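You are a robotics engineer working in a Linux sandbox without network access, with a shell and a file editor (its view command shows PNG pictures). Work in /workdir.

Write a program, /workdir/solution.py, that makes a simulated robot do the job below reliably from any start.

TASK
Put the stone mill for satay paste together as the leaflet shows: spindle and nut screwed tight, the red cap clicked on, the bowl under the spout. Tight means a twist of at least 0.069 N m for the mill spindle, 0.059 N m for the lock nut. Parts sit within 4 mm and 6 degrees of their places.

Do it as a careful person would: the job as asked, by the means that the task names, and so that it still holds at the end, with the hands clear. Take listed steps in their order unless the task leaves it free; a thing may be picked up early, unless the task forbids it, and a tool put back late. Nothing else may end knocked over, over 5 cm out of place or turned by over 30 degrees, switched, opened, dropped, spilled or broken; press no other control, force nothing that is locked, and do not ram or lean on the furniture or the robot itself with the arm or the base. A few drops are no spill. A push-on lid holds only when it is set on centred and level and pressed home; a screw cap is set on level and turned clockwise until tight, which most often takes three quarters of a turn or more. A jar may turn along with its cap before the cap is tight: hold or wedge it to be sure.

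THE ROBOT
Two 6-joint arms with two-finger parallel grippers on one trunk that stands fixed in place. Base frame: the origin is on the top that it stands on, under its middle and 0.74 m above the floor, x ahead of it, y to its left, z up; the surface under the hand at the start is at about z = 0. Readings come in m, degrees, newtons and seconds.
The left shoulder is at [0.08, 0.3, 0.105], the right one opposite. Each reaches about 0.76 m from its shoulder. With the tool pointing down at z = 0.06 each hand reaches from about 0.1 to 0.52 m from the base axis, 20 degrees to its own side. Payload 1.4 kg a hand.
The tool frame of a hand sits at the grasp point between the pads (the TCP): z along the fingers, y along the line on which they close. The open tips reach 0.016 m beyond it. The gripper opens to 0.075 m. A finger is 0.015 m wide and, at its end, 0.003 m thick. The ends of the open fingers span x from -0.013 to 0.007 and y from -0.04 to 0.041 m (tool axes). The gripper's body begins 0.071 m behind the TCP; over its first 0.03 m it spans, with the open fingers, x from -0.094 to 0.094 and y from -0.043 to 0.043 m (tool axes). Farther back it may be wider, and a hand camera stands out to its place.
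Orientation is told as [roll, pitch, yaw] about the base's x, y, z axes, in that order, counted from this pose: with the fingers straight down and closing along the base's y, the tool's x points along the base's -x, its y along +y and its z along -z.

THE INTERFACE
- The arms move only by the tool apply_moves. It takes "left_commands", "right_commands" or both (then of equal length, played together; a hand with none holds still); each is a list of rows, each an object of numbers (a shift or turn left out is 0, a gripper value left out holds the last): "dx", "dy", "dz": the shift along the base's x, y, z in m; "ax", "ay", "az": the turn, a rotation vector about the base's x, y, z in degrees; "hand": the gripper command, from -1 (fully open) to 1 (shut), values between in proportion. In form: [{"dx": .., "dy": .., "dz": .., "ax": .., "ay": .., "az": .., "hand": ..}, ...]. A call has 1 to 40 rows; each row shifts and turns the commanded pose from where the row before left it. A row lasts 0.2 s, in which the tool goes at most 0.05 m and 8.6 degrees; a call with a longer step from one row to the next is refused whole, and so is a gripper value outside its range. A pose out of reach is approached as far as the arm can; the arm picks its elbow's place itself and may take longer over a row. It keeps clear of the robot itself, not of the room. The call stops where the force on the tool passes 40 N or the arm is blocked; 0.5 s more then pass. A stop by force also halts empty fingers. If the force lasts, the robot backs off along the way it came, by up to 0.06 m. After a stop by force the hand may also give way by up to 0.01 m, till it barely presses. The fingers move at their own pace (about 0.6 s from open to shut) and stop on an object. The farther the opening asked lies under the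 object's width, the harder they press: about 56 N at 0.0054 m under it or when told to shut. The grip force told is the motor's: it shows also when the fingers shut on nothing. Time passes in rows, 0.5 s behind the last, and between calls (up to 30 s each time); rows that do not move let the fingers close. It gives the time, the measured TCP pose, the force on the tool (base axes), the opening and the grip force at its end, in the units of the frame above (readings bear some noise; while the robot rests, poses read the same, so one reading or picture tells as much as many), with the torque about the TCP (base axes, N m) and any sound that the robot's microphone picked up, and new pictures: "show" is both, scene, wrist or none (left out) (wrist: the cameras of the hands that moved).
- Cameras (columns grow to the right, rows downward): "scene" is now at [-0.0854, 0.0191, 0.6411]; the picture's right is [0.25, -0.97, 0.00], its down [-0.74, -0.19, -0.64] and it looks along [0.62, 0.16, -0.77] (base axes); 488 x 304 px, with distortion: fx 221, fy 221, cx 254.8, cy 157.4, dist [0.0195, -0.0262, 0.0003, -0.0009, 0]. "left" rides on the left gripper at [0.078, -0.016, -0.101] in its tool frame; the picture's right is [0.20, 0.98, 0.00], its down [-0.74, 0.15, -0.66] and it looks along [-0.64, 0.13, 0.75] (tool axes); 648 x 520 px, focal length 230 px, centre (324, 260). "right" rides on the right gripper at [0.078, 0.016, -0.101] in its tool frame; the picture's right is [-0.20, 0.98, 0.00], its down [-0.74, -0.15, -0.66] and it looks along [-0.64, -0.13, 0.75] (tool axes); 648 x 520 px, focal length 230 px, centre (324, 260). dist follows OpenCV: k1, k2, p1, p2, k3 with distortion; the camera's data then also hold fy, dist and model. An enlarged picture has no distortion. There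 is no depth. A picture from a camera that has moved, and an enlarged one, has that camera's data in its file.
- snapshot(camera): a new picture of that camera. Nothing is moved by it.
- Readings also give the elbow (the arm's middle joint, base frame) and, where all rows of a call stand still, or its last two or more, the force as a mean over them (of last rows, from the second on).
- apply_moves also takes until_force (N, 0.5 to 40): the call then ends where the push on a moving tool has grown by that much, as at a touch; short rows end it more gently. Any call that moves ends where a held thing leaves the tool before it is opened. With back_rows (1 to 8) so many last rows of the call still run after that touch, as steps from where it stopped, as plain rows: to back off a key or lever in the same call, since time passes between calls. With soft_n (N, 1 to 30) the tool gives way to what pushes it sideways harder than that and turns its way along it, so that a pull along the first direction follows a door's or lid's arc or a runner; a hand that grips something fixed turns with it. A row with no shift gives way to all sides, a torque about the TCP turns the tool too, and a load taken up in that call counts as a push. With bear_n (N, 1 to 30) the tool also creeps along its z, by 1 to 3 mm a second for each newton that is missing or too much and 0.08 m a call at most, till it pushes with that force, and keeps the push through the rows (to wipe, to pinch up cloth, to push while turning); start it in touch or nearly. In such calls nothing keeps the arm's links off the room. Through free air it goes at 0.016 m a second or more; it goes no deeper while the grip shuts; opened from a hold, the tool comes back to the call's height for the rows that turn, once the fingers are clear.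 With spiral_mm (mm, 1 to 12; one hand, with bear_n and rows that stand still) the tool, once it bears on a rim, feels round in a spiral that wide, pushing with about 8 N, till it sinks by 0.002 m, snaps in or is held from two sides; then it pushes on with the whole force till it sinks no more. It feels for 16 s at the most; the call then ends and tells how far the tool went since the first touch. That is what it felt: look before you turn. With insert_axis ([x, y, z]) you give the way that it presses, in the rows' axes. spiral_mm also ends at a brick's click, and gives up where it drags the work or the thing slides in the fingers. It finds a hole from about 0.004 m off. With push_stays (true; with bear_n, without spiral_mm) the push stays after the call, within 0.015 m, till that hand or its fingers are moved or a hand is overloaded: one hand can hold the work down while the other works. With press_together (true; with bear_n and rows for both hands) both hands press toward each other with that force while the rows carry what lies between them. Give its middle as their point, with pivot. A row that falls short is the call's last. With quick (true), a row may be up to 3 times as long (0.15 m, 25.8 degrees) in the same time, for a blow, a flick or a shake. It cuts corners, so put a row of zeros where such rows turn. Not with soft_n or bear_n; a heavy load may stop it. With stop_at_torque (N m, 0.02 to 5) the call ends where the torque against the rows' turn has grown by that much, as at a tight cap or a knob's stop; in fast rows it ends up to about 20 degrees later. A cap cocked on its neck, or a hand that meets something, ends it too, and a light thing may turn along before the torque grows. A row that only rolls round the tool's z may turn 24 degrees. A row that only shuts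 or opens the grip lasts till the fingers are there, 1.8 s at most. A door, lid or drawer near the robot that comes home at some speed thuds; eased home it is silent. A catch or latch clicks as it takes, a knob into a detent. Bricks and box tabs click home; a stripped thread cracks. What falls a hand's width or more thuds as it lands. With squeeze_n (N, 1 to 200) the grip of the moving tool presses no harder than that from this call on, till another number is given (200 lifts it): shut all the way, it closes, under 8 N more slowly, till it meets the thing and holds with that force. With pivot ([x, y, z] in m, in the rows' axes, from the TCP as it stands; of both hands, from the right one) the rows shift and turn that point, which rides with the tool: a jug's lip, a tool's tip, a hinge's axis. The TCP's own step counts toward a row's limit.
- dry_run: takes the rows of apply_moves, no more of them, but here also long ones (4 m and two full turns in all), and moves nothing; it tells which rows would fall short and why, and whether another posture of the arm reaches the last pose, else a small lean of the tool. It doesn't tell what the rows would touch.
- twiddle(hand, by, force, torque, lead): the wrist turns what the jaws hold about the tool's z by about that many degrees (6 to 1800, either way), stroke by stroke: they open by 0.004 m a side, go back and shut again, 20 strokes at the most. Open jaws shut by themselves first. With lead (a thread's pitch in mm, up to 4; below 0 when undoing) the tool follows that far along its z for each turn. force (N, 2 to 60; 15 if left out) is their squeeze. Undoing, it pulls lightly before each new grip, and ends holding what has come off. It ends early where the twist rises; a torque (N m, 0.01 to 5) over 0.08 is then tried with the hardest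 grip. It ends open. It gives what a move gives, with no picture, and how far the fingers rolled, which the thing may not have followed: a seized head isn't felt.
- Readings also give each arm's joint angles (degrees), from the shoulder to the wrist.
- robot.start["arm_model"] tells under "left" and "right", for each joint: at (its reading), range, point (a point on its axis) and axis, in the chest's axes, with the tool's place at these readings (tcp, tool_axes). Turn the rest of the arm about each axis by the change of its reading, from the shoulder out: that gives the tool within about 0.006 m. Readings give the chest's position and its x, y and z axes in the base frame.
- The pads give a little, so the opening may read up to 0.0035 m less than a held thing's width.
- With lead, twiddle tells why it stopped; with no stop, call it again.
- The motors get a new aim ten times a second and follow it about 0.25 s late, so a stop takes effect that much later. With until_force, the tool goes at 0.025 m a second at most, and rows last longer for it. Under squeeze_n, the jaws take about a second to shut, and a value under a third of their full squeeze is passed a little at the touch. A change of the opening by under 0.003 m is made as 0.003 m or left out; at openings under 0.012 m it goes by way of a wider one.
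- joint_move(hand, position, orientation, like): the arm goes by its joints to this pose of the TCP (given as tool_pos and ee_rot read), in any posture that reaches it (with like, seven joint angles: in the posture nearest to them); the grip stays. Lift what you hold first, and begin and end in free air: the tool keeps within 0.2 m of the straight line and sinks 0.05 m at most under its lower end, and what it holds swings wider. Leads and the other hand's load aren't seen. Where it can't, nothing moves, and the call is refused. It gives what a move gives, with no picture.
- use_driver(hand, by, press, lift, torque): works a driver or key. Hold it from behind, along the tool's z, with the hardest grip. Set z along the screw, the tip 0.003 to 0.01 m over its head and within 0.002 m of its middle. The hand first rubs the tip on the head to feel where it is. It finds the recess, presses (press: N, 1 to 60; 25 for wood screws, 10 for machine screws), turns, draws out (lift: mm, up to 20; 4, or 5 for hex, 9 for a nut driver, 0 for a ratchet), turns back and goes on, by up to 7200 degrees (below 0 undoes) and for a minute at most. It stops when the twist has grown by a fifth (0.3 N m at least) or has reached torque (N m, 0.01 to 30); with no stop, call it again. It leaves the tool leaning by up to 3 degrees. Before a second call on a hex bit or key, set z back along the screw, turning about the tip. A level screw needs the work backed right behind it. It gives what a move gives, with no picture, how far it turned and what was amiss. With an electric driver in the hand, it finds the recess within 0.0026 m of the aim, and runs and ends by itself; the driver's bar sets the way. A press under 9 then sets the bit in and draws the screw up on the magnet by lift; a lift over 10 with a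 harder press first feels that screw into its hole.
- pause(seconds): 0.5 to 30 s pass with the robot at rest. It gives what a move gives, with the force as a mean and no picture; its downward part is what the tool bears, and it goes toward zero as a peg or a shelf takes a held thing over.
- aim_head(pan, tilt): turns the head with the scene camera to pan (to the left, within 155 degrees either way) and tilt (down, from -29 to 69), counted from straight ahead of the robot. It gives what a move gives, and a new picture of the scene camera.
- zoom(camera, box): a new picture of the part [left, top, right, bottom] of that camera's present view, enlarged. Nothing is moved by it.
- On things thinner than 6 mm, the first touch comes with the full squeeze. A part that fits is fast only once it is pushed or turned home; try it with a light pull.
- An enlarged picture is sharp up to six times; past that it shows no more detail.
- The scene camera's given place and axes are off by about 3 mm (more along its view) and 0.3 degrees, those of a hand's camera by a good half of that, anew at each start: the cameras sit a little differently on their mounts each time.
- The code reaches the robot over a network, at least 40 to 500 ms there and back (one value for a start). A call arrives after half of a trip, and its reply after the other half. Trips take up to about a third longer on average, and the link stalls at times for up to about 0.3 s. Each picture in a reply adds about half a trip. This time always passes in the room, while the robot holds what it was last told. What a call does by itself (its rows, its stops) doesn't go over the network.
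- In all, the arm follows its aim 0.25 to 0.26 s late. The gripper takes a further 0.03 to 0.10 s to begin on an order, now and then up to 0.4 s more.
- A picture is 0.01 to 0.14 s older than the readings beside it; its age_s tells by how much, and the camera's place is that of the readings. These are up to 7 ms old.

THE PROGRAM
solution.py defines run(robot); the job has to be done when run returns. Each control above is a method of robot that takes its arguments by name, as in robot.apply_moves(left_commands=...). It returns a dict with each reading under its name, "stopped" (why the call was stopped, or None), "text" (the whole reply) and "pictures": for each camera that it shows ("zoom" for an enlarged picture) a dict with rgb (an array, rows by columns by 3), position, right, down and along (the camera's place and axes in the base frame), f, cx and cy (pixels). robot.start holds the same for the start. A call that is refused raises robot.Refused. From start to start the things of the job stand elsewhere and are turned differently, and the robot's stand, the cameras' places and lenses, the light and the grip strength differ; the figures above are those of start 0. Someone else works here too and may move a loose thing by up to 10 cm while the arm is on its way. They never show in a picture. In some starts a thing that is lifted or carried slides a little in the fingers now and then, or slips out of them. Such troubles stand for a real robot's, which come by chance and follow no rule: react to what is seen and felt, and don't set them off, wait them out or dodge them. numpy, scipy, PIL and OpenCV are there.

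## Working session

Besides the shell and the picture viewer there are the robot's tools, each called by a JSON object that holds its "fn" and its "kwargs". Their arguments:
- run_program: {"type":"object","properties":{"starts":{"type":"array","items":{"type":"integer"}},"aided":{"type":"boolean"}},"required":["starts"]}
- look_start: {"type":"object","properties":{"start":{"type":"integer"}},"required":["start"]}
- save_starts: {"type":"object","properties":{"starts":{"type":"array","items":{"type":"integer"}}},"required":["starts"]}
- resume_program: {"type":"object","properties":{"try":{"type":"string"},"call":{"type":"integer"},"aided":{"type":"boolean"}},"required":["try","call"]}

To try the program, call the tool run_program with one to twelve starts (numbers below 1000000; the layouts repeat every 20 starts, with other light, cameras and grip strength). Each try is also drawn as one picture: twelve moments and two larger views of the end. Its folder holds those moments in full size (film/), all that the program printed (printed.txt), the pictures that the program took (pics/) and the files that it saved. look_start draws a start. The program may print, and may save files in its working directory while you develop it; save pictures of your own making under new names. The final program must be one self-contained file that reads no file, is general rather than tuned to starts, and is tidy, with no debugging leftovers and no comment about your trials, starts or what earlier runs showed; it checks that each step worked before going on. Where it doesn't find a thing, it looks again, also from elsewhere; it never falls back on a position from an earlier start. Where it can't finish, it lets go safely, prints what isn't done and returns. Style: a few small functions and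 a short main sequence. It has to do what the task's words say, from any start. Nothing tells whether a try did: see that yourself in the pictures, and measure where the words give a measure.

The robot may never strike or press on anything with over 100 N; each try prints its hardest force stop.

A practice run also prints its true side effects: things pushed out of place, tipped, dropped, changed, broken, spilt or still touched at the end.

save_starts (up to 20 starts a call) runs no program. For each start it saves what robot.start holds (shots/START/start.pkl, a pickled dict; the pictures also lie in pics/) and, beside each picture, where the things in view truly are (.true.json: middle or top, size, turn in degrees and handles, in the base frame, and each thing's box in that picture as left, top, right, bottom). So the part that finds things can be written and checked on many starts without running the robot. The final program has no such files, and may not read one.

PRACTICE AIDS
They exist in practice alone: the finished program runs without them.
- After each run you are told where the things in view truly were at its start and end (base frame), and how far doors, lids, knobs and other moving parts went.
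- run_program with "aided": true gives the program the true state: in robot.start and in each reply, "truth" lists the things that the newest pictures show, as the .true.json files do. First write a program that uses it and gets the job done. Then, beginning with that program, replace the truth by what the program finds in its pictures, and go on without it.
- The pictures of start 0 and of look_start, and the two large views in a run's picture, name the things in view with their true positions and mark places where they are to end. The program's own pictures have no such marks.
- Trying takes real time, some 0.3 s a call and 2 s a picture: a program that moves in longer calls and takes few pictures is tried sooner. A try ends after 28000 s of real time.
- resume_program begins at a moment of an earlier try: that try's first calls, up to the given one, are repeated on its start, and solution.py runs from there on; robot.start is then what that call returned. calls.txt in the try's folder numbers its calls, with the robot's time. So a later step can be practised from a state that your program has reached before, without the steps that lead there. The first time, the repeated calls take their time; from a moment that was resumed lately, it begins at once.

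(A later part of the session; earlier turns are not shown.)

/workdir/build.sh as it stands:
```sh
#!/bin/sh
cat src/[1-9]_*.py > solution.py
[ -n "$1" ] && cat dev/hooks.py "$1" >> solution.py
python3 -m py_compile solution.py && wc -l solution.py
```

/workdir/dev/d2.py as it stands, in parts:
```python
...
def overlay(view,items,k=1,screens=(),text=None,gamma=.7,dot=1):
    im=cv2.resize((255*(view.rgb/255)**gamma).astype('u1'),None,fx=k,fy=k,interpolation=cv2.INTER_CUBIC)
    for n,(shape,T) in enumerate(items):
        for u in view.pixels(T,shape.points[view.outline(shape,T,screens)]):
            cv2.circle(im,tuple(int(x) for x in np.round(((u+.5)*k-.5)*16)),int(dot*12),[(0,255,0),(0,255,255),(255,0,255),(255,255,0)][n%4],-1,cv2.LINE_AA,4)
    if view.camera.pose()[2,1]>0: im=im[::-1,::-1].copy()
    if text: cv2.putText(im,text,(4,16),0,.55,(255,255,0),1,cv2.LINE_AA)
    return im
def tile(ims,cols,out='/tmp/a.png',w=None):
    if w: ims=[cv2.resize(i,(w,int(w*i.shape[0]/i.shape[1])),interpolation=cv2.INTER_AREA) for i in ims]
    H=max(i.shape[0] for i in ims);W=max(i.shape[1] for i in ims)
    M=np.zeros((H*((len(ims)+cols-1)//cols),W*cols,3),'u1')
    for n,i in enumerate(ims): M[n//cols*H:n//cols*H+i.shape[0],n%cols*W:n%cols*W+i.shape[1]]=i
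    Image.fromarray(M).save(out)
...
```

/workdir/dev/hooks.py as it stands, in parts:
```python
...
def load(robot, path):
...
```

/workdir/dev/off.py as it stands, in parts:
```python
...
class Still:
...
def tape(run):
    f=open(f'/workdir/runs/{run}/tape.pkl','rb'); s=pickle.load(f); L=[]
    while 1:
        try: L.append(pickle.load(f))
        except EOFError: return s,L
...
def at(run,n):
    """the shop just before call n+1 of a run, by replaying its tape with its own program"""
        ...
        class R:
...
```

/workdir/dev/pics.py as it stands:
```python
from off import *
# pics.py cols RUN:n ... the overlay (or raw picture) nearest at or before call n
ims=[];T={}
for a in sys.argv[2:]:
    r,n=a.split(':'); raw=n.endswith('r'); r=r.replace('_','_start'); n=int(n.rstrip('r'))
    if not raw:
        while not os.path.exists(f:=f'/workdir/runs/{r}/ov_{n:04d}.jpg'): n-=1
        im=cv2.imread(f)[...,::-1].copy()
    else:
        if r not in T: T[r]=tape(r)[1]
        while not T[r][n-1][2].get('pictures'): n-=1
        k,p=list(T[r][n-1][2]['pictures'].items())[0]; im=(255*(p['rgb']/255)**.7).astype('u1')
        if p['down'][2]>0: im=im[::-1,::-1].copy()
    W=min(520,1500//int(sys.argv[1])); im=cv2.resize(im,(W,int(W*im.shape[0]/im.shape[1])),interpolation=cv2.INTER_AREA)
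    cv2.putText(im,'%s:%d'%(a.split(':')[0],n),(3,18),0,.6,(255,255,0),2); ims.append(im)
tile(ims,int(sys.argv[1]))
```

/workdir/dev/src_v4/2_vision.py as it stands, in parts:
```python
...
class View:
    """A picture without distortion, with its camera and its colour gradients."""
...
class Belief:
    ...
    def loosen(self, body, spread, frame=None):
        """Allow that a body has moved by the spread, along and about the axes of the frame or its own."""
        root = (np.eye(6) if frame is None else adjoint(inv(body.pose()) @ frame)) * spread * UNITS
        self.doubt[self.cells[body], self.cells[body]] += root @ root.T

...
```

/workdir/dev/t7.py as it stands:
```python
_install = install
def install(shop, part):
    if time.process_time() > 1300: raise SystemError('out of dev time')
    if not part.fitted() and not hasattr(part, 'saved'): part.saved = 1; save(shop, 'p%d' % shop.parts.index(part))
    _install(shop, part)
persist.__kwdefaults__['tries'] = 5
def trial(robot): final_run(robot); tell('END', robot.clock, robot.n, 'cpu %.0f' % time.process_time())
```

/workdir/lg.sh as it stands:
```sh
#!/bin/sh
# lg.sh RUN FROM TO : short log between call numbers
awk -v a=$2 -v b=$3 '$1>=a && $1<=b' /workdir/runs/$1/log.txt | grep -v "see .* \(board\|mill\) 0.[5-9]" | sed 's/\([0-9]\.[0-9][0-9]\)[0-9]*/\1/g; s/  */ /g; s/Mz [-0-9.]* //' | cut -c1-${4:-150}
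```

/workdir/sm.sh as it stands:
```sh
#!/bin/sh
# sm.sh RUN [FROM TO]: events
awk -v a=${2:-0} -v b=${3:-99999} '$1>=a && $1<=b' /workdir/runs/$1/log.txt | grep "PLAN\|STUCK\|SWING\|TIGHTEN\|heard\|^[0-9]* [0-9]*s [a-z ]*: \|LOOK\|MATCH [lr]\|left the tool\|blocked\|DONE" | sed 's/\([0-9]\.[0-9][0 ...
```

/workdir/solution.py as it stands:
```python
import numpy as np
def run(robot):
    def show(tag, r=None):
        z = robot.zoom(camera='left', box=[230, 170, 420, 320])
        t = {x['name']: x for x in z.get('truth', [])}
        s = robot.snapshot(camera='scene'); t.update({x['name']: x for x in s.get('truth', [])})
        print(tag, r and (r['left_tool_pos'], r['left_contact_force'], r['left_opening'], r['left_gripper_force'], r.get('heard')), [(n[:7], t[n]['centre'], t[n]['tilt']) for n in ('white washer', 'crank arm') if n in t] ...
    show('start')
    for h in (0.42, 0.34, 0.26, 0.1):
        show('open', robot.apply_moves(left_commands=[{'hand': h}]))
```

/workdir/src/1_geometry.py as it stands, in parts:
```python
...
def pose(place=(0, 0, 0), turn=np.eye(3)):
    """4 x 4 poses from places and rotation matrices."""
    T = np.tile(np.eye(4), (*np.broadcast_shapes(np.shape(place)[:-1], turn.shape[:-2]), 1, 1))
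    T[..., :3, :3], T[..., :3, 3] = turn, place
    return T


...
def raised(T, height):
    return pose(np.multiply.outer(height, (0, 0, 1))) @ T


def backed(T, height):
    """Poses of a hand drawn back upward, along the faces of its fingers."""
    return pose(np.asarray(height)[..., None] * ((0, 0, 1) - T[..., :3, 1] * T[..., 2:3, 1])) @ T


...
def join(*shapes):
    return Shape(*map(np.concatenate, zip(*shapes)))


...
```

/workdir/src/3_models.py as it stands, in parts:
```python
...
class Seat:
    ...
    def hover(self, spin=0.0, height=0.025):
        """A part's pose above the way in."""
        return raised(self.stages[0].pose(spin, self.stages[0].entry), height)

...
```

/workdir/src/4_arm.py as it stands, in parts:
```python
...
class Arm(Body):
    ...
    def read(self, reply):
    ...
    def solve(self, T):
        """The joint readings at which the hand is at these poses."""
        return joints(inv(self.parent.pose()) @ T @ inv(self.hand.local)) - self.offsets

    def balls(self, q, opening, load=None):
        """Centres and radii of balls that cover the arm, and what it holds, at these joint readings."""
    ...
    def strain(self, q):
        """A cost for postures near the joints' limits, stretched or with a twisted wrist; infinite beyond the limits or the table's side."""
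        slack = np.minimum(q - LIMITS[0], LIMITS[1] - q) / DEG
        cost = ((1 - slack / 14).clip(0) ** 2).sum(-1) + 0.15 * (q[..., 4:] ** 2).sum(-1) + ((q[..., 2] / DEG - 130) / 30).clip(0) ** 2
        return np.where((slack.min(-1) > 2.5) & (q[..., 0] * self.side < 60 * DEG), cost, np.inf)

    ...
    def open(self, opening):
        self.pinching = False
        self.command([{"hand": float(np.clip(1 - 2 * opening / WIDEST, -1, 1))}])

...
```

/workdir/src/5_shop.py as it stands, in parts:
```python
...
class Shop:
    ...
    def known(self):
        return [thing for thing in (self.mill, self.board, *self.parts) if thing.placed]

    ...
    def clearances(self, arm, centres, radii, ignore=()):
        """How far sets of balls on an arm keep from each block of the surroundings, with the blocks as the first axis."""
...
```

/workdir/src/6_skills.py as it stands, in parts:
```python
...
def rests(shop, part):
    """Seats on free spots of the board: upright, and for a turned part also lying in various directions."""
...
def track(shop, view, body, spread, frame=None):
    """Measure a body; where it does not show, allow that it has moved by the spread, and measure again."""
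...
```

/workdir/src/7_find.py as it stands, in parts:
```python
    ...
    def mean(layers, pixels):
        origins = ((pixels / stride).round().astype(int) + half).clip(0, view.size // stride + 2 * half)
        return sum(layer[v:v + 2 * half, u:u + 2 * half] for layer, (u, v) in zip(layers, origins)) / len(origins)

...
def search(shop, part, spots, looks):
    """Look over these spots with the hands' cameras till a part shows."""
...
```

{"fn": "resume_program", "kwargs": {"try": "024_start34", "call": 739, "aided": true}}

```text
start 34: the program ran to its end; ended at 975 s after 14 calls; force stops 0; side effects: none; picture: runs/025_start34/film.png
truly, at the start (base frame, m): brass bearing ring middle [0.274, 0.135, 0.019], turned -90.0 degrees; upper millstone middle [0.346, 0.342, 0.034], turned 134.0 degrees; crank arm middle [0.261, -0.286, 0.049], turned 11.0 degrees; drive peg middle [0.506, 0.291, 0.036], turned -142.0 degrees; white washer middle [0.274, 0.07, 0.018], turned -90.0 degrees; crank grip middle [0.51, -0.269, 0.033], turned -169.0 degrees; feed hopper middle [0.391, 0.129, 0.039], turned 135.0 degrees; small blue bowl middle [0.386, -0.372, 0.025], turned 17.0 degrees; mill spindle middle [0.474, 0.295, 0.055], turned -90.0 degrees; lock nut middle [0.243, 0.188, 0.016], turned -49.0 degrees; grip cap middle [0.218, -0.138, 0.016], turned 147.0 degrees; stone mill base middle [0.414, -0.07, 0.054], turned -90.0 degrees; stone mill board middle [0.374, -0.065, 0.014], turned -90.0 degrees; stone mill leaflet middle [0.664, -0.004, 0.133], turned -89.0 degrees
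truly, at the end (base frame, m): upper millstone middle [0.414, -0.025, 0.124], turned -89.0 degrees; crank arm middle [0.418, -0.072, 0.181], turned -84.0 degrees; drive peg middle [0.416, -0.061, 0.147], turned 164.0 degrees; white washer middle [0.413, -0.025, 0.165], turned -150.0 degrees; crank grip middle [0.51, -0.269, 0.033], turned -169.0 degrees; feed hopper middle [0.391, 0.129, 0.039], turned 135.0 degrees; small blue bowl middle [0.386, -0.372, 0.025], turned 17.0 degrees; mill spindle middle [0.413, -0.024, 0.135], turned -130.0 degrees; lock nut middle [0.243, 0.188, 0.016], turned -49.0 degrees; grip cap middle [0.218, -0.138, 0.016], turned 147.0 degrees; stone mill base middle [0.413, -0.069, 0.054], turned -90.0 degrees; stone mill board middle [0.374, -0.065, 0.014], turned -90.0 degrees; stone mill leaflet middle [0.664, -0.004, 0.133], turned -89.0 degrees
start None [('white w', [0.414, -0.025, 0.163], 1), ('crank a', [0.415, -0.069, 0.183], 0)]
open ([0.4174, -0.0162, 0.1707], [1.5, 0.6, 0.9], 0.0238, 16.2, None) [('white w', [0.414, -0.025, 0.163], 1), ('crank a', [0.415, -0.069, 0.183], 0)]
open ([0.4173, -0.0158, 0.1713], [0.0, 0.1, -0.4], 0.027, 23.8, None) [('white w', [0.413, -0.025, 0.165], 5), ('crank a', [0.419, -0.071, 0.181], 5)]
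open ([0.4167, -0.0164, 0.1706], [-2.6, 1.1, -2.2], 0.0274, 11.1, None) [('white w', [0.413, -0.025, 0.165], 6), ('crank a', [0.418, -0.072, 0.181], 6)]
open ([0.4174, -0.0159, 0.1699], [0.3, -0.4, -0.3], 0.0334, 0.2, None) [('white w', [0.413, -0.025, 0.165], 6), ('crank a', [0.418, -0.072, 0.181], 6)]
```

```bash
cd /workdir && sed -i "s/    show('start')/    pass/; s/(0.42, 0.34, 0.26, 0.1)/(0.0133,)/" solution.py && python3 - <<'E'
import pickle
f=open('/workdir/runs/024_start34/tape.pkl','rb'); pickle.load(f)
for n in range(1,742):
    c=pickle.load(f)
    if n>=739: print(c[0],c[1],c[2]['text'][:700])
E
```

```text
apply_moves {'left_commands': [{'dx': 0.003466657628964428, 'dy': -0.0038424660860561836, 'dz': 0.013040452246359033, 'ax': -1.7895044996202905, 'ay': -2.0903908990421614, 'az': -0.16741654923888882}]} clock: 970.2
left_tool_pos: [0.4184, -0.0151, 0.1704]
left_ee_rot: [0.4, -52.2, -81.1]
left_contact_force: [-5.2, 1.5, -2.3]
left_moment: [-0.04, -0.03, 0.1]
left_opening: 0.0235
left_gripper_force: 36.7
left_joint angles: [31.9, 17.9, 0.0, 84.2, 37.4, 53.6, -35.2]
left_elbow: [0.1458, 0.246, 0.3559]
right_tool_pos: [0.4085, -0.3323, 0.388]
right_ee_rot: [1.8, -72.1, -6.7]
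right_contact_force: [-0.4, 0.3, -0.3]
right_moment: [0.02, 0.02, 0.01]
right_opening: 0.0208
right_gripper_force: 0.1
right_joint angles: [-5.7, -19.5, 0.0, 86.9, 40.5, 89.2, 0.3]
right_elbow: [-0.0081, -0.2929, 0.3541]
left joints allow a turn about the tool's z of: [80.0, -160.0]
chest position: [0.0002, 0.0, 0.105]
che
apply_moves {'left_commands': [{'hand': 0.013333333333333308}]} clock: 971.1
left_tool_pos: [0.4185, -0.0163, 0.1706]
left_ee_rot: [0.8, -52.2, -81.2]
left_contact_force: [1.7, -0.3, 0.4]
left_mean force: [1.41, -0.59, 0.58]
left_moment: [-0.03, 0.01, -0.02]
left_opening: 0.0365
left_gripper_force: 0.1
left_joint angles: [32.1, 17.9, 0.0, 84.2, 37.1, 54.0, -34.9]
left_elbow: [0.1458, 0.246, 0.3559]
right_tool_pos: [0.4085, -0.3323, 0.388]
right_ee_rot: [1.8, -72.2, -6.7]
right_contact_force: [0.1, -0.8, 0.4]
right_mean force: [0.14, 0.01, 0.06]
right_moment: [-0.01, 0.0, -0.01]
right_opening: 0.0208
right_gripper_force: 0.0
right_joint angles: [-5.7, -19.5, 0.0, 86.9, 40.5, 89.2, 0.3]
right_elbow: [-0.0081, -0.2929, 0.3541]
left joints allow a turn about
apply_moves {'left_commands': [{'dx': 3.8834301381954936e-05, 'dy': 7.899195021953088e-05, 'dz': 0.009999362089342873, 'ax': -0.0002501593302600886, 'ay': 0.0003193313245295967, 'az': -6.903782274574749e-05}, {'dx': 3.8622103598826285e-05, 'dy': 7.910687653326211e-05, 'dz': 0.009998631670692017, 'ax': -0.00025017263705556987, 'ay': 0.0003192376864943174, 'az': -6.906974759073784e-05}, {'dx': 3.83905050954515e-05, 'dy': 7.923377272255142e-05, 'dz': 0.009997859846325294, 'ax': -0.00025018589820900434, 'ay': 0.0003191440472815434, 'az': -6.910167085079283e-05}, {'dx': 3.813151170541007e-05, 'dy': 7.937762089350907e-05, 'dz': 0.009997035446671895, 'ax': -0.00025019911376553654, 'ay': 0.0003190504069379588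, 'az': -6.91335924785407e-05}, {'dx': 3.783447165867694e-05, 'dy': 7.954505423370884e-05, 'dz': 0.009996142993590936, 'ax': -0.00025021228377185257, 'ay': 0.0003189567654873193, 'az': -6.916551248582815e-05}]} clock: 972.7
left_tool_pos: [0.4185, -0.0144, 0.2199]
left_ee_rot: [0.7, -52.2, -81.0]
left_contact_force: [-4.1, 2.0, -3.2]
left_moment: [-0.01, -0.07, -0.01]
left_opening: 0.0365
left_gripper_force: 0.0
left_joint angles: [31.9, 19.2, 0.0, 71.1, 49.0, 53.9, -35.0]
left_elbow: [0.1509, 0.2429, 0.3539]
right_tool_pos: [0.4085, -0.3324, 0.388]
right_ee_rot: [1.8, -72.2, -6.8]
right_contact_force: [0.4, 0.1, 0.6]
right_moment: [0.02, 0.01, 0.0]
right_opening: 0.0208
right_gripper_force: 0.1
right_joint angles: [-5.7, -19.5, 0.0, 86.9, 40.5, 89.2, 0.3]
right_elbow: [-0.0081, -0.2929, 0.3541]
left joints allow a turn about the tool's z of: [80.0, -160.0]
chest position: [0.0002, 0.0, 0.105]
ches
```

{"fn": "resume_program", "kwargs": {"try": "024_start34", "call": 739, "aided": true}}

```text
start 34: the program ran to its end; ended at 971 s after 3 calls; force stops 0; side effects: none; picture: runs/026_start34/film.png
truly, at the start (base frame, m): brass bearing ring middle [0.274, 0.135, 0.019], turned -90.0 degrees; upper millstone middle [0.346, 0.342, 0.034], turned 134.0 degrees; crank arm middle [0.261, -0.286, 0.049], turned 11.0 degrees; drive peg middle [0.506, 0.291, 0.036], turned -142.0 degrees; white washer middle [0.274, 0.07, 0.018], turned -90.0 degrees; crank grip middle [0.51, -0.269, 0.033], turned -169.0 degrees; feed hopper middle [0.391, 0.129, 0.039], turned 135.0 degrees; small blue bowl middle [0.386, -0.372, 0.025], turned 17.0 degrees; mill spindle middle [0.474, 0.295, 0.055], turned -90.0 degrees; lock nut middle [0.243,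 0.188, 0.016], turned -49.0 degrees; grip cap middle [0.218, -0.138, 0.016], turned 147.0 degrees; stone mill base middle [0.414, -0.07, 0.054], turned -90.0 degrees; stone mill board middle [0.374, -0.065, 0.014], turned -90.0 degrees; stone mill leaflet middle [0.664, -0.004, 0.133], turned -89.0 degrees
truly, at the end (base frame, m): upper millstone middle [0.414, -0.025, 0.124], turned -89.0 degrees; crank arm middle [0.414, -0.073, 0.18], turned -88.0 degrees; drive peg middle [0.414, -0.061, 0.146], turned 156.0 degrees; white washer middle [0.284, 0.21, 0.022], turned 124.0 degrees; crank grip middle [0.51, -0.269, 0.033], turned -169.0 degrees; feed hopper middle [0.391, 0.129, 0.039], turned 135.0 degrees; small blue bowl middle [0.386, -0.372, 0.025], turned 17.0 degrees; mill spindle middle [0.413, -0.024, 0.135], turned -130.0 degrees; lock nut middle [0.243, 0.188, 0.016], turned -49.0 degrees; grip cap middle [0.218, -0.138, 0.016], turned 147.0 degrees; stone mill base middle [0.413, -0.069, 0.054], turned -90.0 degrees; stone mill board middle [0.374, -0.065, 0.014], turned -90.0 degrees; stone mill leaflet middle [0.664, -0.004, 0.133], turned -89.0 degrees
open ([0.4184, -0.0164, 0.1708], [1.0, -0.6, 1.1], 0.0365, 0.1, 'thud') [('white w', [0.298, 0.19, 0.022], 90), ('crank a', [0.414, -0.073, 0.18], 7)]
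```

```bash
cd /workdir && cat > solution.py <<'E'
import numpy as np
def run(robot):
    def show(tag, r=None):
        s = robot.zoom(camera='scene', box=[200, 100, 320, 175]); t = {x['name']: x for x in s.get('truth', [])}
        print(tag, r and (r['left_opening'], r['left_gripper_force'], r.get('heard')), [(n[:7], t[n]['centre'], t[n]['tilt']) for n in ('white washer', 'crank arm') if n in t])
    robot.pause(seconds=0.7)
    robot.zoom(camera='left', box=[230, 200, 420, 350])
    show('open', robot.apply_moves(left_commands=[{'hand': -0.1}]))
E
```

```text
(no output)
```

{"fn": "resume_program", "kwargs": {"try": "024_start34", "call": 739, "aided": true}}

```text
start 34: the program ran to its end; ended at 973 s after 4 calls; force stops 0; side effects: none; picture: runs/027_start34/film.png
truly, at the start (base frame, m): brass bearing ring middle [0.274, 0.135, 0.019], turned -90.0 degrees; upper millstone middle [0.346, 0.342, 0.034], turned 134.0 degrees; crank arm middle [0.261, -0.286, 0.049], turned 11.0 degrees; drive peg middle [0.506, 0.291, 0.036], turned -142.0 degrees; white washer middle [0.274, 0.07, 0.018], turned -90.0 degrees; crank grip middle [0.51, -0.269, 0.033], turned -169.0 degrees; feed hopper middle [0.391, 0.129, 0.039], turned 135.0 degrees; small blue bowl middle [0.386, -0.372, 0.025], turned 17.0 degrees; mill spindle middle [0.474, 0.295, 0.055], turned -90.0 degrees; lock nut middle [0.243, 0.188, 0.016], turned -49.0 degrees; grip cap middle [0.218, -0.138, 0.016], turned 147.0 degrees; stone mill base middle [0.414, -0.07, 0.054], turned -90.0 degrees; stone mill board middle [0.374, -0.065, 0.014], turned -90.0 degrees; stone mill leaflet middle [0.664, -0.004, 0.133], turned -89.0 degrees
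truly, at the end (base frame, m): upper millstone middle [0.414, -0.025, 0.124], turned -89.0 degrees; crank arm middle [0.415, -0.072, 0.18], turned -88.0 degrees; drive peg middle [0.414, -0.061, 0.146], turned 156.0 degrees; white washer middle [0.414, -0.025, 0.165], turned -173.0 degrees; crank grip middle [0.51, -0.269, 0.033], turned -169.0 degrees; feed hopper middle [0.391, 0.129, 0.039], turned 135.0 degrees; small blue bowl middle [0.386, -0.372, 0.025], turned 17.0 degrees; mill spindle middle [0.413, -0.024, 0.135], turned -130.0 degrees; lock nut middle [0.243, 0.188, 0.016], turned -49.0 degrees; grip cap middle [0.218, -0.138, 0.016], turned 147.0 degrees; stone mill base middle [0.413, -0.069, 0.054], turned -90.0 degrees; stone mill board middle [0.374, -0.065, 0.014], turned -90.0 degrees; stone mill leaflet middle [0.664, -0.004, 0.133], turned -89.0 degrees
open (0.0415, 0.1, None) [('white w', [0.414, -0.025, 0.165], 7), ('crank a', [0.415, -0.072, 0.18], 7)]
```

```bash
cd /workdir && cat > dev/n4.py <<'E'
import sys,re,collections,glob
D=collections.defaultdict(list); E=collections.defaultdict(list)
for run in sorted(glob.glob('/workdir/runs/02[134]_*')):
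    L=open(run+'/log.txt').read().split('\n'); fed=False; rest=False; last=None
    for i,l in enumerate(L):
        if ' PLAN ' in l: rest='REST' in l
        if ' feed ' in l and 'hopper' not in l: fed=True
        m=re.search(r'TRUTH ([a-z ]+) \[(.*?)\] (\S+) (\d+) belief .* out (\S+)',l)
        if m and fed and not rest:
            fed=False; D[m[1]].append((float(m[5]),int(float(m[2].split(',')[2])*1000),'S' if 'STUCK' in L[i+1] else ''))
for k,v in D.items(): print(k,' '.join('%.1f/%d%s'%x for x in sorted(v)))
E
python3 dev/n4.py
```

```text
spindle 7.1/143 7.1/143 7.2/143 7.2/143 7.2/143 7.2/143 7.2/143 7.2/143 7.3/143 7.3/143 7.3/143 7.3/143 7.3/143 7.4/143 7.4/143 7.4/143 7.4/143 7.4/143 7.4/143 7.4/143 7.5/143 7.5/143 7.5/143 7.5/143 7.6/143 7.7/143 7.7/143 7.9/143 9.8/145 9.9/145 10.0/145 10.0/145 10.1/145 10.1/145 10.1/145 10.2/145 10.4/145
brass ring -4.2/103 -3.8/132 -0.1/102 0.0/102 0.0/102 0.0/102 0.1/102 0.1/102 0.1/102 0.1/102 0.1/102 0.3/102 0.3/102 0.4/131 0.5/102 0.6/102 0.9/102 0.9/103 1.1/102 1.3/103 1.3/103 1.5/103 1.5/103 1.5/104 1.7/103 1.8/103 2.2/104 2.4/104 2.4/104 2.6/104 3.2/105 13.4/115S 31.4/161S 62.0/163S 64.8/166S 64.8/166S 65.4/167S 65.5/167S 65.6/168S 65.7/168S 66.1/168S 66.1/168S 66.2/168S 66.2/168S 66.2/168S 66.2/168S 66.2/168S 66.2/168S
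upper stone -0.9/124 -0.4/124 -0.4/124 -0.4/124 -0.3/124 -0.3/124 -0.3/124 -0.3/124 -0.3/124 -0.3/124 -0.3/124 -0.2/124 -0.2/124 -0.2/124 -0.2/124 -0.2/124 -0.2/124 -0.2/124 -0.2/124 -0.2/124 -0.2/124 -0.2/124 -0.1/124 -0.1/124 -0.1/124 -0.1/124 0.0/124 -0.0/124 -0.0/124 61.0/185S
crank arm -0.9/182 -0.8/183 -0.7/197 -0.6/183 -0.5/182 -0.5/183 -0.4/182 -0.4/182 -0.4/183 -0.4/183 -0.3/182 -0.3/183 -0.2/182 -0.2/183 -0.1/182 0.0/182 0.0/182 0.1/182 0.1/182 0.1/182 0.2/182 0.3/182 0.3/182 0.3/182 0.4/182 0.5/182 1.0/182 16.8/199S
drive peg -102.8/17 -102.8/17 -102.2/17 -101.6/17 -100.7/19 -92.1/27S -91.7/28S -91.7/28S -91.2/28S -91.0/28S -91.0/28S -90.9/28S -90.9/28S -90.9/30S -90.7/28S -90.6/29S -90.4/29S -90.4/29S -90.3/29S -90.2/29S -90.2/29S -90.1/29S -90.0/29S -90.0/29S -89.9/29S -89.9/29S -89.9/29S -89.9/29S -89.8/29S -89.3/30S -86.7/30S -86.5/30S -85.8/32S -85.3/30S -84.2/30S -83.1/29S -0.9/146 -0.8/146 -0.8/146 -0.8/146 -0.8/146 -0.7/146 -0.7/146 -0.7/146 -0.6/146 -0.6/146 -0.6/146 -0.6/146 -0.5/146 -0.5/146 -0.5/146 -0.5/147 -0.4/146 -0.3/146 -0.3/146 -0.2/146 -0.2/147 -0.2/147 11.6/159S 11.6/159S 11.7/159S 11.7/159S 11.7/159S 11.7/159S 11.7/159S 11.8/159S 11.8/159S 11.9/159S 11.9/159S 11.9/159S 12.0/159S 12.0/159S 12.0/159S 12.0/159S 12.0/159S 12.0/159S 12.0/159S 12.0/159S 12.0/159S 12.1/159S 12.1/159S 12.1/159S 12.1/159S 12.1/159S 12.1/159S 12.1/159S 12.1/159S 12.2/159S 12.2/159S 12.2/159S 12.2/159S 12.2/159S 12.2/159S 12.2/159S 12.3/159S 12.3/159S 12.3/159S 12.3/159S 12.4/159S 12.4/159S 12.4/159S 12.4/159S 12.4/159S 12.4/159S 12.5/159S 12.5/159S 12.5/159S 12.6/159S 15.7/162S 20.1/167 21.4/168 21.5/168 22.4/169 23.0/170 23.4/170 23.7/170 23.9/171 24.3/171 24.3/171 24.6/171 25.0/172 25.1/172 25.2/172 25.3/172 25.5/172 25.6/172 25.7/173 25.9/173 26.3/173 26.5/173 26.6/173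 26.8/173 26.8/174 26.9/174 27.1/173 27.6/174 28.0/175 28.1/174 29.0/176S 35.2/176S 37.3/185S 37.4/185S 37.5/185S 37.7/184S 37.9/185S 38.1/184S 38.1/185S 38.2/184S 38.3/185S 38.4/185S 38.6/185S 39.4/186 41.2/188
white washer -0.5/162 -0.4/162 -0.3/162 -0.3/162 -0.3/163 -0.2/163 -0.1/163 -0.1/163 -0.1/163 0.0/162 0.1/163 0.2/163 0.2/163 0.3/163 0.5/163 0.9/164 0.9/164 1.0/164 2.1/165 3.7/166 4.3/167
lock nut 7.2/180 7.2/180 7.3/180 7.3/180 7.3/180 7.4/180 7.4/180 7.4/180 7.4/180 7.4/180 7.4/180 7.4/180 7.5/180 7.5/180 7.5/180 7.6/180 7.6/180 7.6/180 7.6/180 7.6/180 15.7/188S 15.9/188S 16.2/188S
crank grip -0.3/182 -0.2/182 -0.1/182 -0.1/182 0.0/182 -0.0/182 0.1/182 0.1/182 0.2/182 0.2/182 0.3/175 0.4/181 0.4/181 0.4/182 0.4/182 0.5/181 0.5/182 0.5/182 56.8/239S 56.9/239S 57.3/239S
red cap -196.2/17 -195.0/18 -0.3/215 -0.2/214 -0.1/214 0.2/214 0.2/215 0.3/214 0.3/215 0.4/214 0.4/214 0.4/215 0.4/215 0.7/215 0.7/215 0.7/215 0.8/215 1.0/215 1.4/215 5.9/213 6.0/221S 6.1/221S 6.3/220S 6.3/221S 6.6/222S 6.6/222S 6.6/222S 6.7/213S 6.7/221S 6.8/221S 7.2/221S 7.2/222S 7.2/222S 7.3/221S 7.3/222S 7.4/221S 7.5/221S 7.6/221S 8.7/221S 8.9/222S 9.2/222S 9.3/221S 9.5/221S 10.2/221S 10.3/221S 10.3/221S 15.6/221S 15.6/221S 16.1/221S 16.5/221S
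feed hopper -0.2/150 -0.1/150 -0.1/150 -0.1/150 -0.1/150 -0.1/150 -0.1/150 -0.1/150 -0.1/150 -0.1/150 -0.1/150 -0.1/150 -0.1/150 -0.0/150 0.0/150 -0.0/150 0.2/150 0.2/150 11.7/162S
bowl -145.8/33 -140.8/34 -1.9/46 -1.5/45 -1.2/39 -1.2/40 -1.0/39 -0.9/39 -0.8/39 -0.5/39 -0.4/39 0.2/39 0.3/42 0.6/46 0.7/40 0.8/39 1.0/39 1.1/39 1.3/39 1.4/43 1.5/39 1.7/45 1.8/40 1.9/39 2.1/39S 4.1/41S 4.7/42S 24.2/40
```

```bash
cd /workdir && export OMP_NUM_THREADS=1 OPENBLAS_NUM_THREADS=1 && grep -n "LOOK crank" runs/024_start77/log.txt runs/024_start39/log.txt | cut -c1-100; ./lg.sh 024_start77 380 408 160 | cut -c1-160 | grep -v " down "; echo; ./lg.sh 024_start39 385 410 160 | cut -c1-160
```

```text
runs/024_start77/log.txt:560:375 727s LOOK crank arm right 9 9 0.77 61
runs/024_start39/log.txt:564:375 610s LOOK crank arm right 10 10 0.79 77
380 737s PLAN crank arm right cost 1.5 lean 60 [-2.93 70.8 72.28 12.32 44.16 40.41] seat
381 740s mv r 1 [0. 0. 0.] p [ 401.3 -331.5 396.5] F [-0.6, 0.3, -0.6] o 30.2 0.1 
382 746s mv r 29 [-134.94 153.28 -284.86] p [ 267.2 -180.7 111.8] F [-0.7, 0.5, 0.2] o 30.2 0.0 
384 746s see right f700 crank arm 0.85 [ 0.04 0.34 0.82 0.12 0.22 -0.06] 
385 750s mv r 5 [ 1.38 5.69 -29.76] p [ 267.6 -174.5 83. ] F [0.9, -1.2, 0.6] o 30.2 0.0 
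386 750s see right f700 crank arm 0.86 [0.04 0.4 0.62 0.1 0.06 0.08] 
387 752s mv r 4 [ 2.97 1.39 -21.64] p [ 270.7 -173.3 62.2] F [0.1, -0.3, 0.3] o 30.2 0.2 
388 752s see right f665 crank arm 0.92 [-0.38 0.02 0.09 0.05 0.05 0.02] 
389 754s mv r 3 [-0.29 -0.1 -0.84] p [ 270.6 -173.2 61.5] F [-0.1, -0.6, 0.2] o 30.2 0.1 
390 755s mv r 1 [0. 0. 0.] {'squeeze_n': 40} p [ 270.6 -173.1 61.6] F [0.3, 0.0, 0.0] o 6.4 44.5 
391 758s mv r 7 [ 0.25 -0.26 53.75] p [ 270.8 -172.9 112. ] F [0.3, 0.6, -1.0] o 6.4 53.5 
392 767s mv r 40 [138.7 113.35 132.5 ] p [407.5 -57. 244. ] F [-0.2, -1.5, 0.1] o 6.4 53.7 
395 767s see right f660 crank arm 0.21 [ 0. 0. -0. -0. -0. 0.] MISS
395 767s see right f660 crank arm 0.30 [ 0. 0. -0. -0. -0. 0.] MISS
395 767s see right f660 crank arm 0.21 [ 0. 0. -0. -0. -0. 0.] MISS
395 767s see right f660 crank arm 0.33 [ 0. 0. -0. -0. -0. 0.] MISS
395 767s see scene f1100 mill 0.30 [ 0. 0. 0. 0. -0. -0.] MISS
395 767s see right f660 spindle 0.00 [ 0. 0. 0. -0. 0. 0.] MISS
395 767s see scene f1100 spindle 0.00 [ 0. -0. 0. -0. 0. 0.] MISS
395 767s see scene f1100 crank arm 0.00 [ 0. 0. 0. 0. -0. -0.] MISS
395 767s crank arm: it does not show in the fingers
396 770s mv r 1 [-2.09 3.11 -3.75] p [406.8 -56.6 242. ] F [0.2, 2.4, 0.3] o 6.4 53.3 
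397 772s mv r 5 [-0.02 -0.24 50. ] p [407.6 -55.5 286.5] F [-0.4, -2.9, -1.8] o 6.4 53.8 
397 772s crank arm: it lies badly in the fingers
398 773s mv r 1 [ 0.08 1.6 -7.53] p [407.5 -54.6 282.5] F [0.4, 2.0, -0.1] o 6.4 53.9 
399 775s mv r 4 [ 1.01 -0.18 47.87] p [409.9 -54. 325.4] F [-0.6, -2.1, -3.3] o 6.4 53.6 
399 775s crank arm: it lies badly in the fingers
400 776s mv r 1 [ 1.26 1.67 -8.99] p [410.8 -52.1 319.8] F [1.3, 7.2, 1.8] o 6.4 53.5 
401 778s mv r 4 [ 2.29 -0.45 47. ] p [413. -53.3 367.5] F [-0.8, 5.6, 1.0] o 6.4 53.7 
401 778s crank arm: it lies badly in the fingers
402 779s mv r 1 [ 0.89 1.36 -4.81] p [414.3 -50.3 361.9] F [0.5, 8.1, 2.3] o 6.4 53.8 
403 780s mv r 5 [ 0.43 -0.04 50.28] p [415.4 -50.2 411.9] F [-0.2, -4.4, -3.9] o 6.4 53.7 
403 780s crank arm: it lies badly in the fingers
404 783s mv l 10 [ 0.17 0.23 80.1 ] p [404. 328.4 476.7] F [-2.2, -0.6, -7.0] o 65.5 0.1 
405 785s mv r 35 [ 0. 0. -280.] {'until_force': 10} p [415.2 -47.7 400.2] F [0.8, -2.4, -2.2] o 6.4 54.1 stopped in row 3 (right hand): the force on the tool ch
406 786s mv r 1 [-0. -0. -0.] p [415.2 -47.7 400.2] F [0.2, -1.6, -1.4] o 6.4 53.8 
407 787s mv r 1 [0. 0. 0.] p [415.5 -47.4 399.3] F [0.4, -0.9, -0.4] o 19.4 0.0 heard: thud
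408 789s mv r 10 [-0.95 1.1 85.96] p [415.9 -48.8 423.2] F [0.0, 4.5, 2.9] o 19.4 0.1 right hand out of reach, approached as far as the arm can: row 4 (row 4: j
408 789s END 788.9 408 cpu 97

385 630s mv r 5 [ -7.41 5.47 -29.39] p [ 164.9 -237.9 71.9] F [-0.3, -0.5, 0.9] o 30.4 0.1 
386 631s mv r 3 [ 0.4 -1.7 -2.47] p [ 165.5 -238.7 69.7] F [-0.3, 1.6, 1.3] o 30.4 0.0 
387 631s see right f700 crank arm 0.57 [ 1.29 1.32 -1.6 -0.13 -0.34 -0.16] 
388 633s mv r 4 [ 1.05 -2.37 -23.67] p [ 167.1 -241.6 43.8] F [1.1, -0.1, 0.4] o 30.4 0.0 
389 634s mv r 3 [-0.44 0.42 1.78] p [ 166.4 -241.6 44.3] F [0.8, -0.6, -0.3] o 30.4 0.1 
390 635s mv r 3 [0.11 0.37 1.21] p [ 166.1 -241.4 45.6] F [0.5, 0.2, 0.1] o 30.4 0.1 
391 635s see right f675 crank arm 0.59 [-0.32 0.27 -0.06 -0.24 -0.23 -0.05] 
392 636s mv r 3 [0.9 0.76 0.74] p [ 166. -241. 46.9] F [0.5, 0.0, -0.2] o 30.4 0.0 
393 638s mv r 3 [ 0.8 0.28 -0.45] p [ 166. -240.6 47. ] F [0.0, -0.7, -0.4] o 30.4 0.1 
394 639s mv r 3 [ 0.7 -0.03 -0.46] p [ 167. -240.8 47.4] F [0.0, 0.8, -0.4] o 30.4 0.0 
395 640s mv r 3 [ 0. 0.09 -0.63] p [ 166.9 -240.1 47. ] F [-1.8, 0.2, -0.5] o 30.4 0.0 
396 642s mv r 1 [0. 0. 0.] {'squeeze_n': 40} p [ 166.7 -239.9 47.2] F [-1.8, 0.3, -0.1] o 6.7 44.0 
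397 644s mv r 7 [-0.23 -0.14 54.27] p [ 168. -240.8 98.4] F [-0.2, 0.3, -0.8] o 6.7 44.4 
397 644s crank arm: it lies badly in the fingers
398 644s mv r 1 [ 1.32 -0.56 -2.87] p [ 168.5 -240.9 97.1] F [-1.3, 0.2, -0.4] o 6.7 44.3 
399 645s mv r 5 [-0.24 -0.12 50.16] p [ 169.9 -240.8 105.8] F [-0.1, -0.4, -1.2] o 6.7 44.5 right hand out of reach, approached as far as the arm can: row 2 (ro
399 645s crank arm: it lies badly in the fingers
400 646s mv r 2 [ -4.92 2.19 -40.31] p [ 165.9 -238.1 69.4] F [1.2, -2.0, 1.6] o 6.7 44.7 
401 648s mv r 5 [-4.47 4.54 56.08] p [ 158.3 -231.7 123. ] F [-0.4, -2.0, -3.8] o 6.7 44.1 
401 648s crank arm: it lies badly in the fingers
402 649s mv r 2 [ -6.45 2.55 -41.33] p [ 153.5 -230.5 83.6] F [1.9, -0.3, 1.0] o 6.7 43.8 
403 651s mv r 5 [-2.85 3.18 51.18] p [ 150.1 -227.7 132.8] F [2.0, 1.9, 0.8] o 6.7 43.6 
403 651s crank arm: it lies badly in the fingers
404 652s mv r 2 [ -4.08 -0.86 -42.61] p [ 145.3 -229.2 92.8] F [-1.2, 2.0, 3.6] o 6.7 44.6 
405 654s mv r 5 [-2.58 1.06 50.15] p [ 142.1 -228.1 141.2] F [-0.6, 0.2, -2.5] o 6.7 44.2 
405 654s crank arm: it lies badly in the fingers
406 656s mv l 10 [ 0.05 0.08 79.58] p [396.5 331.7 491.4] F [-2.6, 0.5, -7.6] o 64.6 0.0 
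407 660s mv r 35 [ 0. 0. -280.] {'until_force': 10} p [ 144.9 -224.2 53.2] F [0.6, -0.9, 1.2] o 6.4 43.1 right hand out of reach, approached as far as the arm c
408 661s mv r 1 [ 0. 0. -0.] p [ 144.8 -224. 53.2] F [-0.2, -0.2, 1.1] o 6.4 43.4 
409 662s mv r 1 [0. 0. 0.] p [ 144.4 -225.3 52.9] F [-0.6, 0.2, 0.5] o 19.6 0.1 
410 665s mv r 10 [-0.24 -0.89 79.94] p [ 141.5 -228.4 130.5] F [-0.6, -1.7, -1.2] o 19.6 0.1 
410 665s END 664.8 410 cpu 100
```

```bash
cd /workdir && export OMP_NUM_THREADS=1 OPENBLAS_NUM_THREADS=1 && grep "PLAN crank\|FOUND crank arm\|TRUTH crank" runs/024_start39/log.txt runs/024_start77/log.txt | cut -c1-170;  python3 dev/pics.py 3 024_77:388 024_77:393r 024_77:394 024_77:395r 024_39:384 024_39:391
```

```text
runs/024_start39/log.txt:19 14s FOUND crank arm 0.68 63 [ 167.9  -189.12   34.43] tilt 0 None
runs/024_start39/log.txt:376 610s FOUND crank arm 0.76 73 [ 165.7  -190.41   34.48] tilt 0 None
runs/024_start39/log.txt:378 619s TRUTH crank arm [0.167, -0.188, 0.035] -100.0 0 belief [ 165.86 -189.52   33.8 ] out -148.9 spin -10.1
runs/024_start39/log.txt:380 619s PLAN crank arm right cost 2.6 lean 45 [-17.51  78.12  57.97   4.95  25.76  25.51] seat
runs/024_start77/log.txt:19 14s FOUND crank arm 0.71 53 [ 240.13 -202.07   40.98] tilt 32 None
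runs/024_start77/log.txt:376 727s FOUND crank arm 0.77 62 [ 243.58 -204.65   47.4 ] tilt 15 None
runs/024_start77/log.txt:378 737s TRUTH crank arm [0.244, -0.205, 0.046] 59.0 16 belief [ 244.02 -203.4    45.5 ] out -136.4 spin 149.6
runs/024_start77/log.txt:380 737s PLAN crank arm right cost 1.5 lean 60 [-2.93 70.8  72.28 12.32 44.16 40.41] seat
```

View /tmp/a.png

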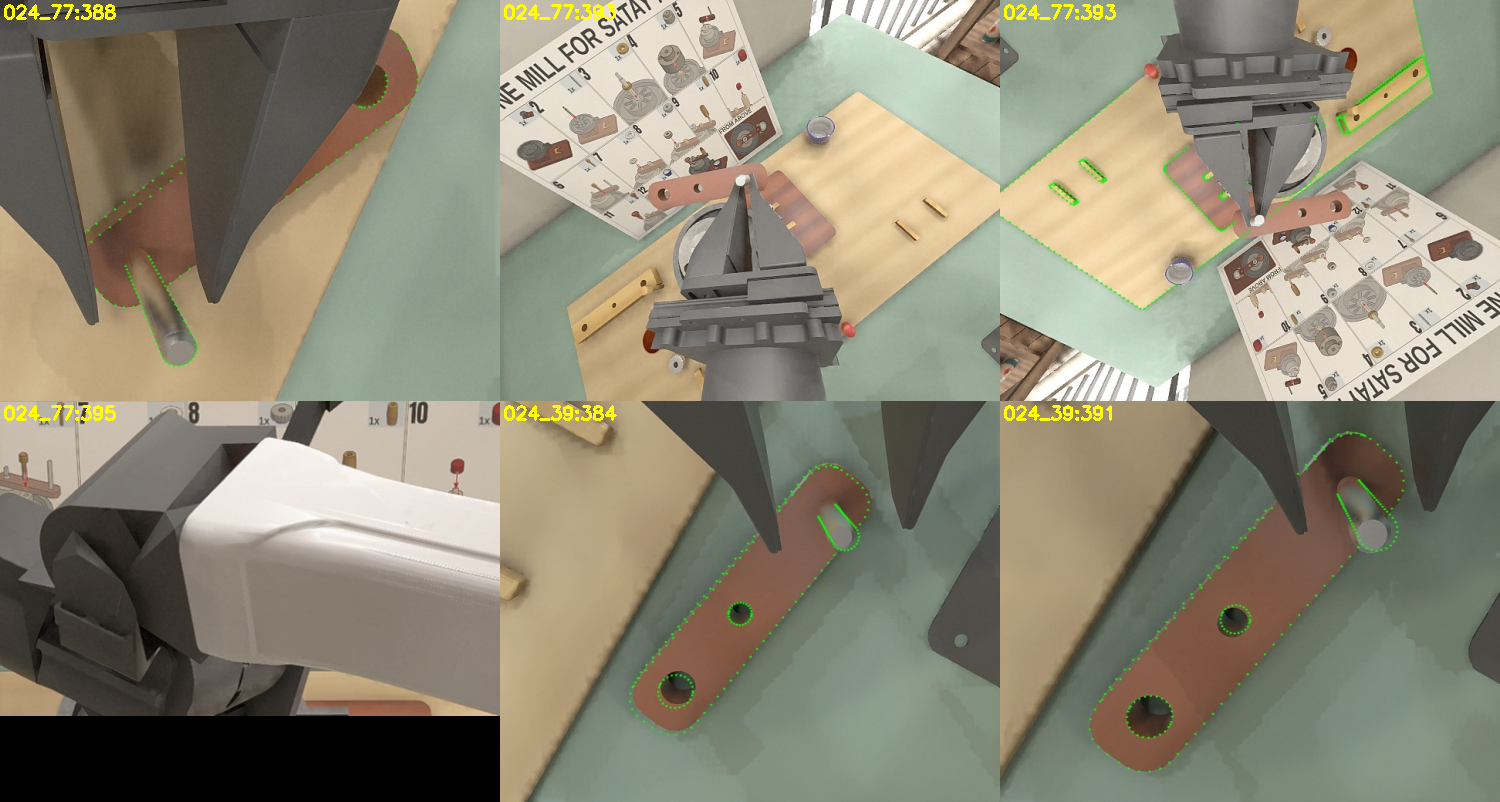

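```bash
cd /workdir && export OMP_NUM_THREADS=1 OPENBLAS_NUM_THREADS=1 && ./build.sh dev/t7.py && cat > dev/n5.py <<'E'
from off import *
Arm.allows=lambda s,T: True
def why(shop,arm,p,seat,lab):
    names=['robot%d'%i for i in range(6)]+['leaflet','wall']+[t.name+str(i) for t in shop.known() if t is not p for i in range(len(t.shape.blocks))]
    hands=raised(seat.pose(SPINS),4*MM)@inv(p.local); lift=(seat.hover()-seat.pose())[2,3]-4*MM
    q=arm.solve(backed(hands,np.c_[[0,lift]])); s=arm.strain(q).mean(0); C,R=arm.balls(q,p.width+.012); g=shop.clearances(arm,C,R,[p]).min(1)
    print(lab,seat.place/MM,'jaw z %.2f'%hands[0,2,1],'tool z %.2f'%hands[0,2,2],'x z %.2f'%hands[0,2,0])
    for k in np.flatnonzero(np.isfinite(s))[::2]:
        b=g[:,k].argmin(); per=shop.clearances(arm,C[:,k,:,None],R[:,None],[p])[b].min(0)
        print('  spin %.0f strain %.1f gap %.1f'%(SPINS[k]/DEG,s[k],g[b,k]/MM),names[b],per.argmin(),end=';')
    print()
for run,n in (('024_77',397),('024_39',397)):
    shop=at(run,n); p=shop.crank; arm=shop.arms[1]
    for seat in [p.seat]+rests(shop,p): why(shop,arm,p,seat,run)
E
cd dev; python3 n5.py
```

```text
1692 solution.py
024_77 [ 0.   0.  59.5] jaw z -0.00 tool z -0.50 x z 0.87
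  spin 0 strain 0.6 gap 23.1 upper stone1 75;
024_77 [-300. -130.    9.] jaw z -0.00 tool z -0.49 x z 0.87
  spin 30 strain 0.8 gap -29.8 robot0 83;
024_77 [260. -70.   9.] jaw z -0.00 tool z -0.49 x z 0.87
  spin -60 strain 0.2 gap -5.5 board0 74;  spin -40 strain 0.2 gap -5.5 board0 74;  spin 80 strain 0.7 gap -5.5 board0 73;  spin 100 strain 0.4 gap -5.5 board0 73;  spin 120 strain 0.3 gap -5.5 board0 73;
024_39 [ 0.   0.  59.5] jaw z -0.00 tool z -0.71 x z 0.70

024_39 [-300.  -70.    9.] jaw z 0.00 tool z -0.71 x z 0.70

024_39 [-300.  -70.    9.] jaw z 0.00 tool z -0.71 x z 0.70
```

```bash
cd /workdir && export OMP_NUM_THREADS=1 OPENBLAS_NUM_THREADS=1 && cat > dev/n6.py <<'E'
from off import *
shop=at('024_77',393); p=shop.crank; arm=shop.arms[1]; s,L=tape('024_start77')
v=View(L[393][2]['pictures']['zoom'],arm.camera); T0=p.pose(); w=View(L[392][2]['pictures']['right'],arm.camera)
ims=[overlay(v,[(p.shape,T0)])]
pinch=arm.hand.pose()@pose(PINCH)
shop.belief.loosen(p,(2,.1,2,.1,4,.1),pinch)
print(track(shop,v,p,(0,0,0,0,0,20),p.pose()@pose(p.hold)), gap(T0@pose(p.hold),p.pose()@pose(p.hold))/UNITS)
ims.append(overlay(v,[(p.shape,p.pose())]));ims.append(overlay(w,[(p.shape,T0),(p.shape,p.pose())]))
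tile(ims,3,w=500)
shop=at('024_39',397); p=shop.crank; arm=shop.arms[1]
for sp in (-10,0,10): print(arm.solve(backed(p.seat.pose(sp*DEG)@inv(p.local),np.r_[0.004,.058]))/DEG)
E
cd dev; python3 n6.py
```

```text
False [ 0. -0.  0. -0. -0. -0.]
[[ 25.15  27.59 180.41 -41.39  45.38  70.53]
 [ 25.1   32.39 180.41 -46.23  45.37  70.46]]
[[ 25.23  25.03 180.41 -47.36  42.23  57.77]
 [ 25.19  29.61 180.41 -51.98  42.22  57.72]]
[[ 26.    22.93 180.41 -51.87  38.18  47.12]
 [ 25.96  27.31 180.41 -56.27  38.16  47.07]]
```

View /tmp/a.png

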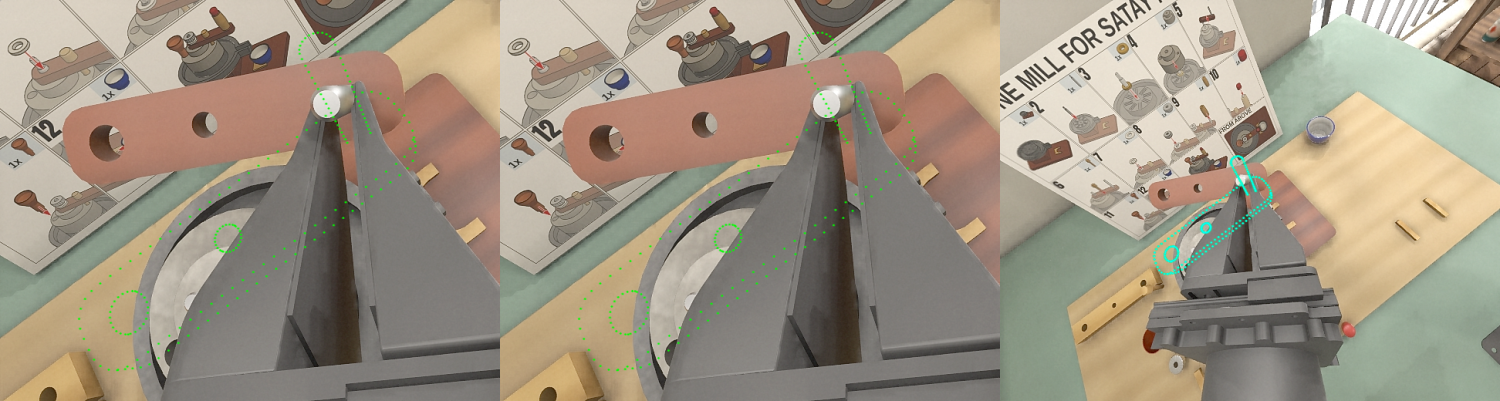

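```bash
cd /workdir && for r in 62 64; do ./sm.sh 024_start$r | tr ';' '\n' | grep -A40 "PLAN red cap" | grep -v "bowl\|hopper" | tr '\n' ';'; echo; done; grep "PLAN red cap" runs/02[134]_*/log.txt | sed 's/runs.//; s/.log.txt:/ /' | awk '{print $1,$7,$9,$11}' | tr '\n' ';'; echo; for f in runs/02[134]_*; do n=$(grep -c "STUCK red cap" $f/log.txt); [ $n -gt 0 ] && echo -n "$f:$n "; done
```

```text
945 PLAN red cap left cost 1.8 lean 53 ;979 STUCK red cap 6.31;1005 STUCK red cap 6.10;1031 STUCK red cap 6.81;1059 STUCK red cap 6.03;1090 STUCK red cap 7.63;1116 STUCK red cap 6.61;1147 STUCK red cap 6.62;1178 STUCK red cap 6.72;1180 red cap: it does not go in;1231 LOOK red cap left 10 10 0.73 15;1232 MATCH left red cap 0.70 14;1236 PLAN red cap right cost 2.0 lean 30 ;1280 heard: snap;1287 SWING crank arm right -2.77 0.0;;
1070 PLAN red cap left cost 2.2 lean 75 ;1120 STUCK red cap 10.29;1150 STUCK red cap 10.26;1180 STUCK red cap 8.89;1208 STUCK red cap 16.11;1238 STUCK red cap 10.16;1270 STUCK red cap 15.58;1300 STUCK red cap 15.58;1330 STUCK red cap 16.50;1332 red cap: it does not go in;1388 LOOK red cap left 80 328 0.00 -inf;1391 LOOK red cap right 89 248 0.00 -inf;1394 LOOK red cap right 38 159 0.70 23;1395 MATCH right red cap 0.72 22;1399 PLAN red cap left cost 1.5 lean 90 ;1447 STUCK red cap 9.50;1475 STUCK red cap 8.67;1502 STUCK red cap 9.33;1527 STUCK red cap 7.48;1556 STUCK red cap 9.17;1602 heard: snap;1609 SWING crank arm right -8.11 0.0;;
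021_start21 left 1.7 38;021_start21 left 3.4 45;021_start23 left 1.5 45;021_start29 right 2.1 30;021_start38 right 1.7 38;023_start40 right 1.7 45;023_start44 left 1.8 75;023_start46 right 1.8 30;023_start47 left 2.1 38;023_start48 right 2.4 37;024_start30 right 1.7 38;024_start31 right 1.8 45;024_start32 left 1.6 53;024_start34 right 1.9 30;024_start36 right 1.9 37;024_start62 left 1.8 53;024_start62 right 2.0 30;024_start64 left 2.2 75;024_start64 left 1.5 90;024_start73 right 2.1 45;024_start75 right 2.4 30;
runs/021_start21:1 runs/023_start44:2 runs/024_start32:5 runs/024_start34:1 runs/024_start62:8 runs/024_start64:13 
```

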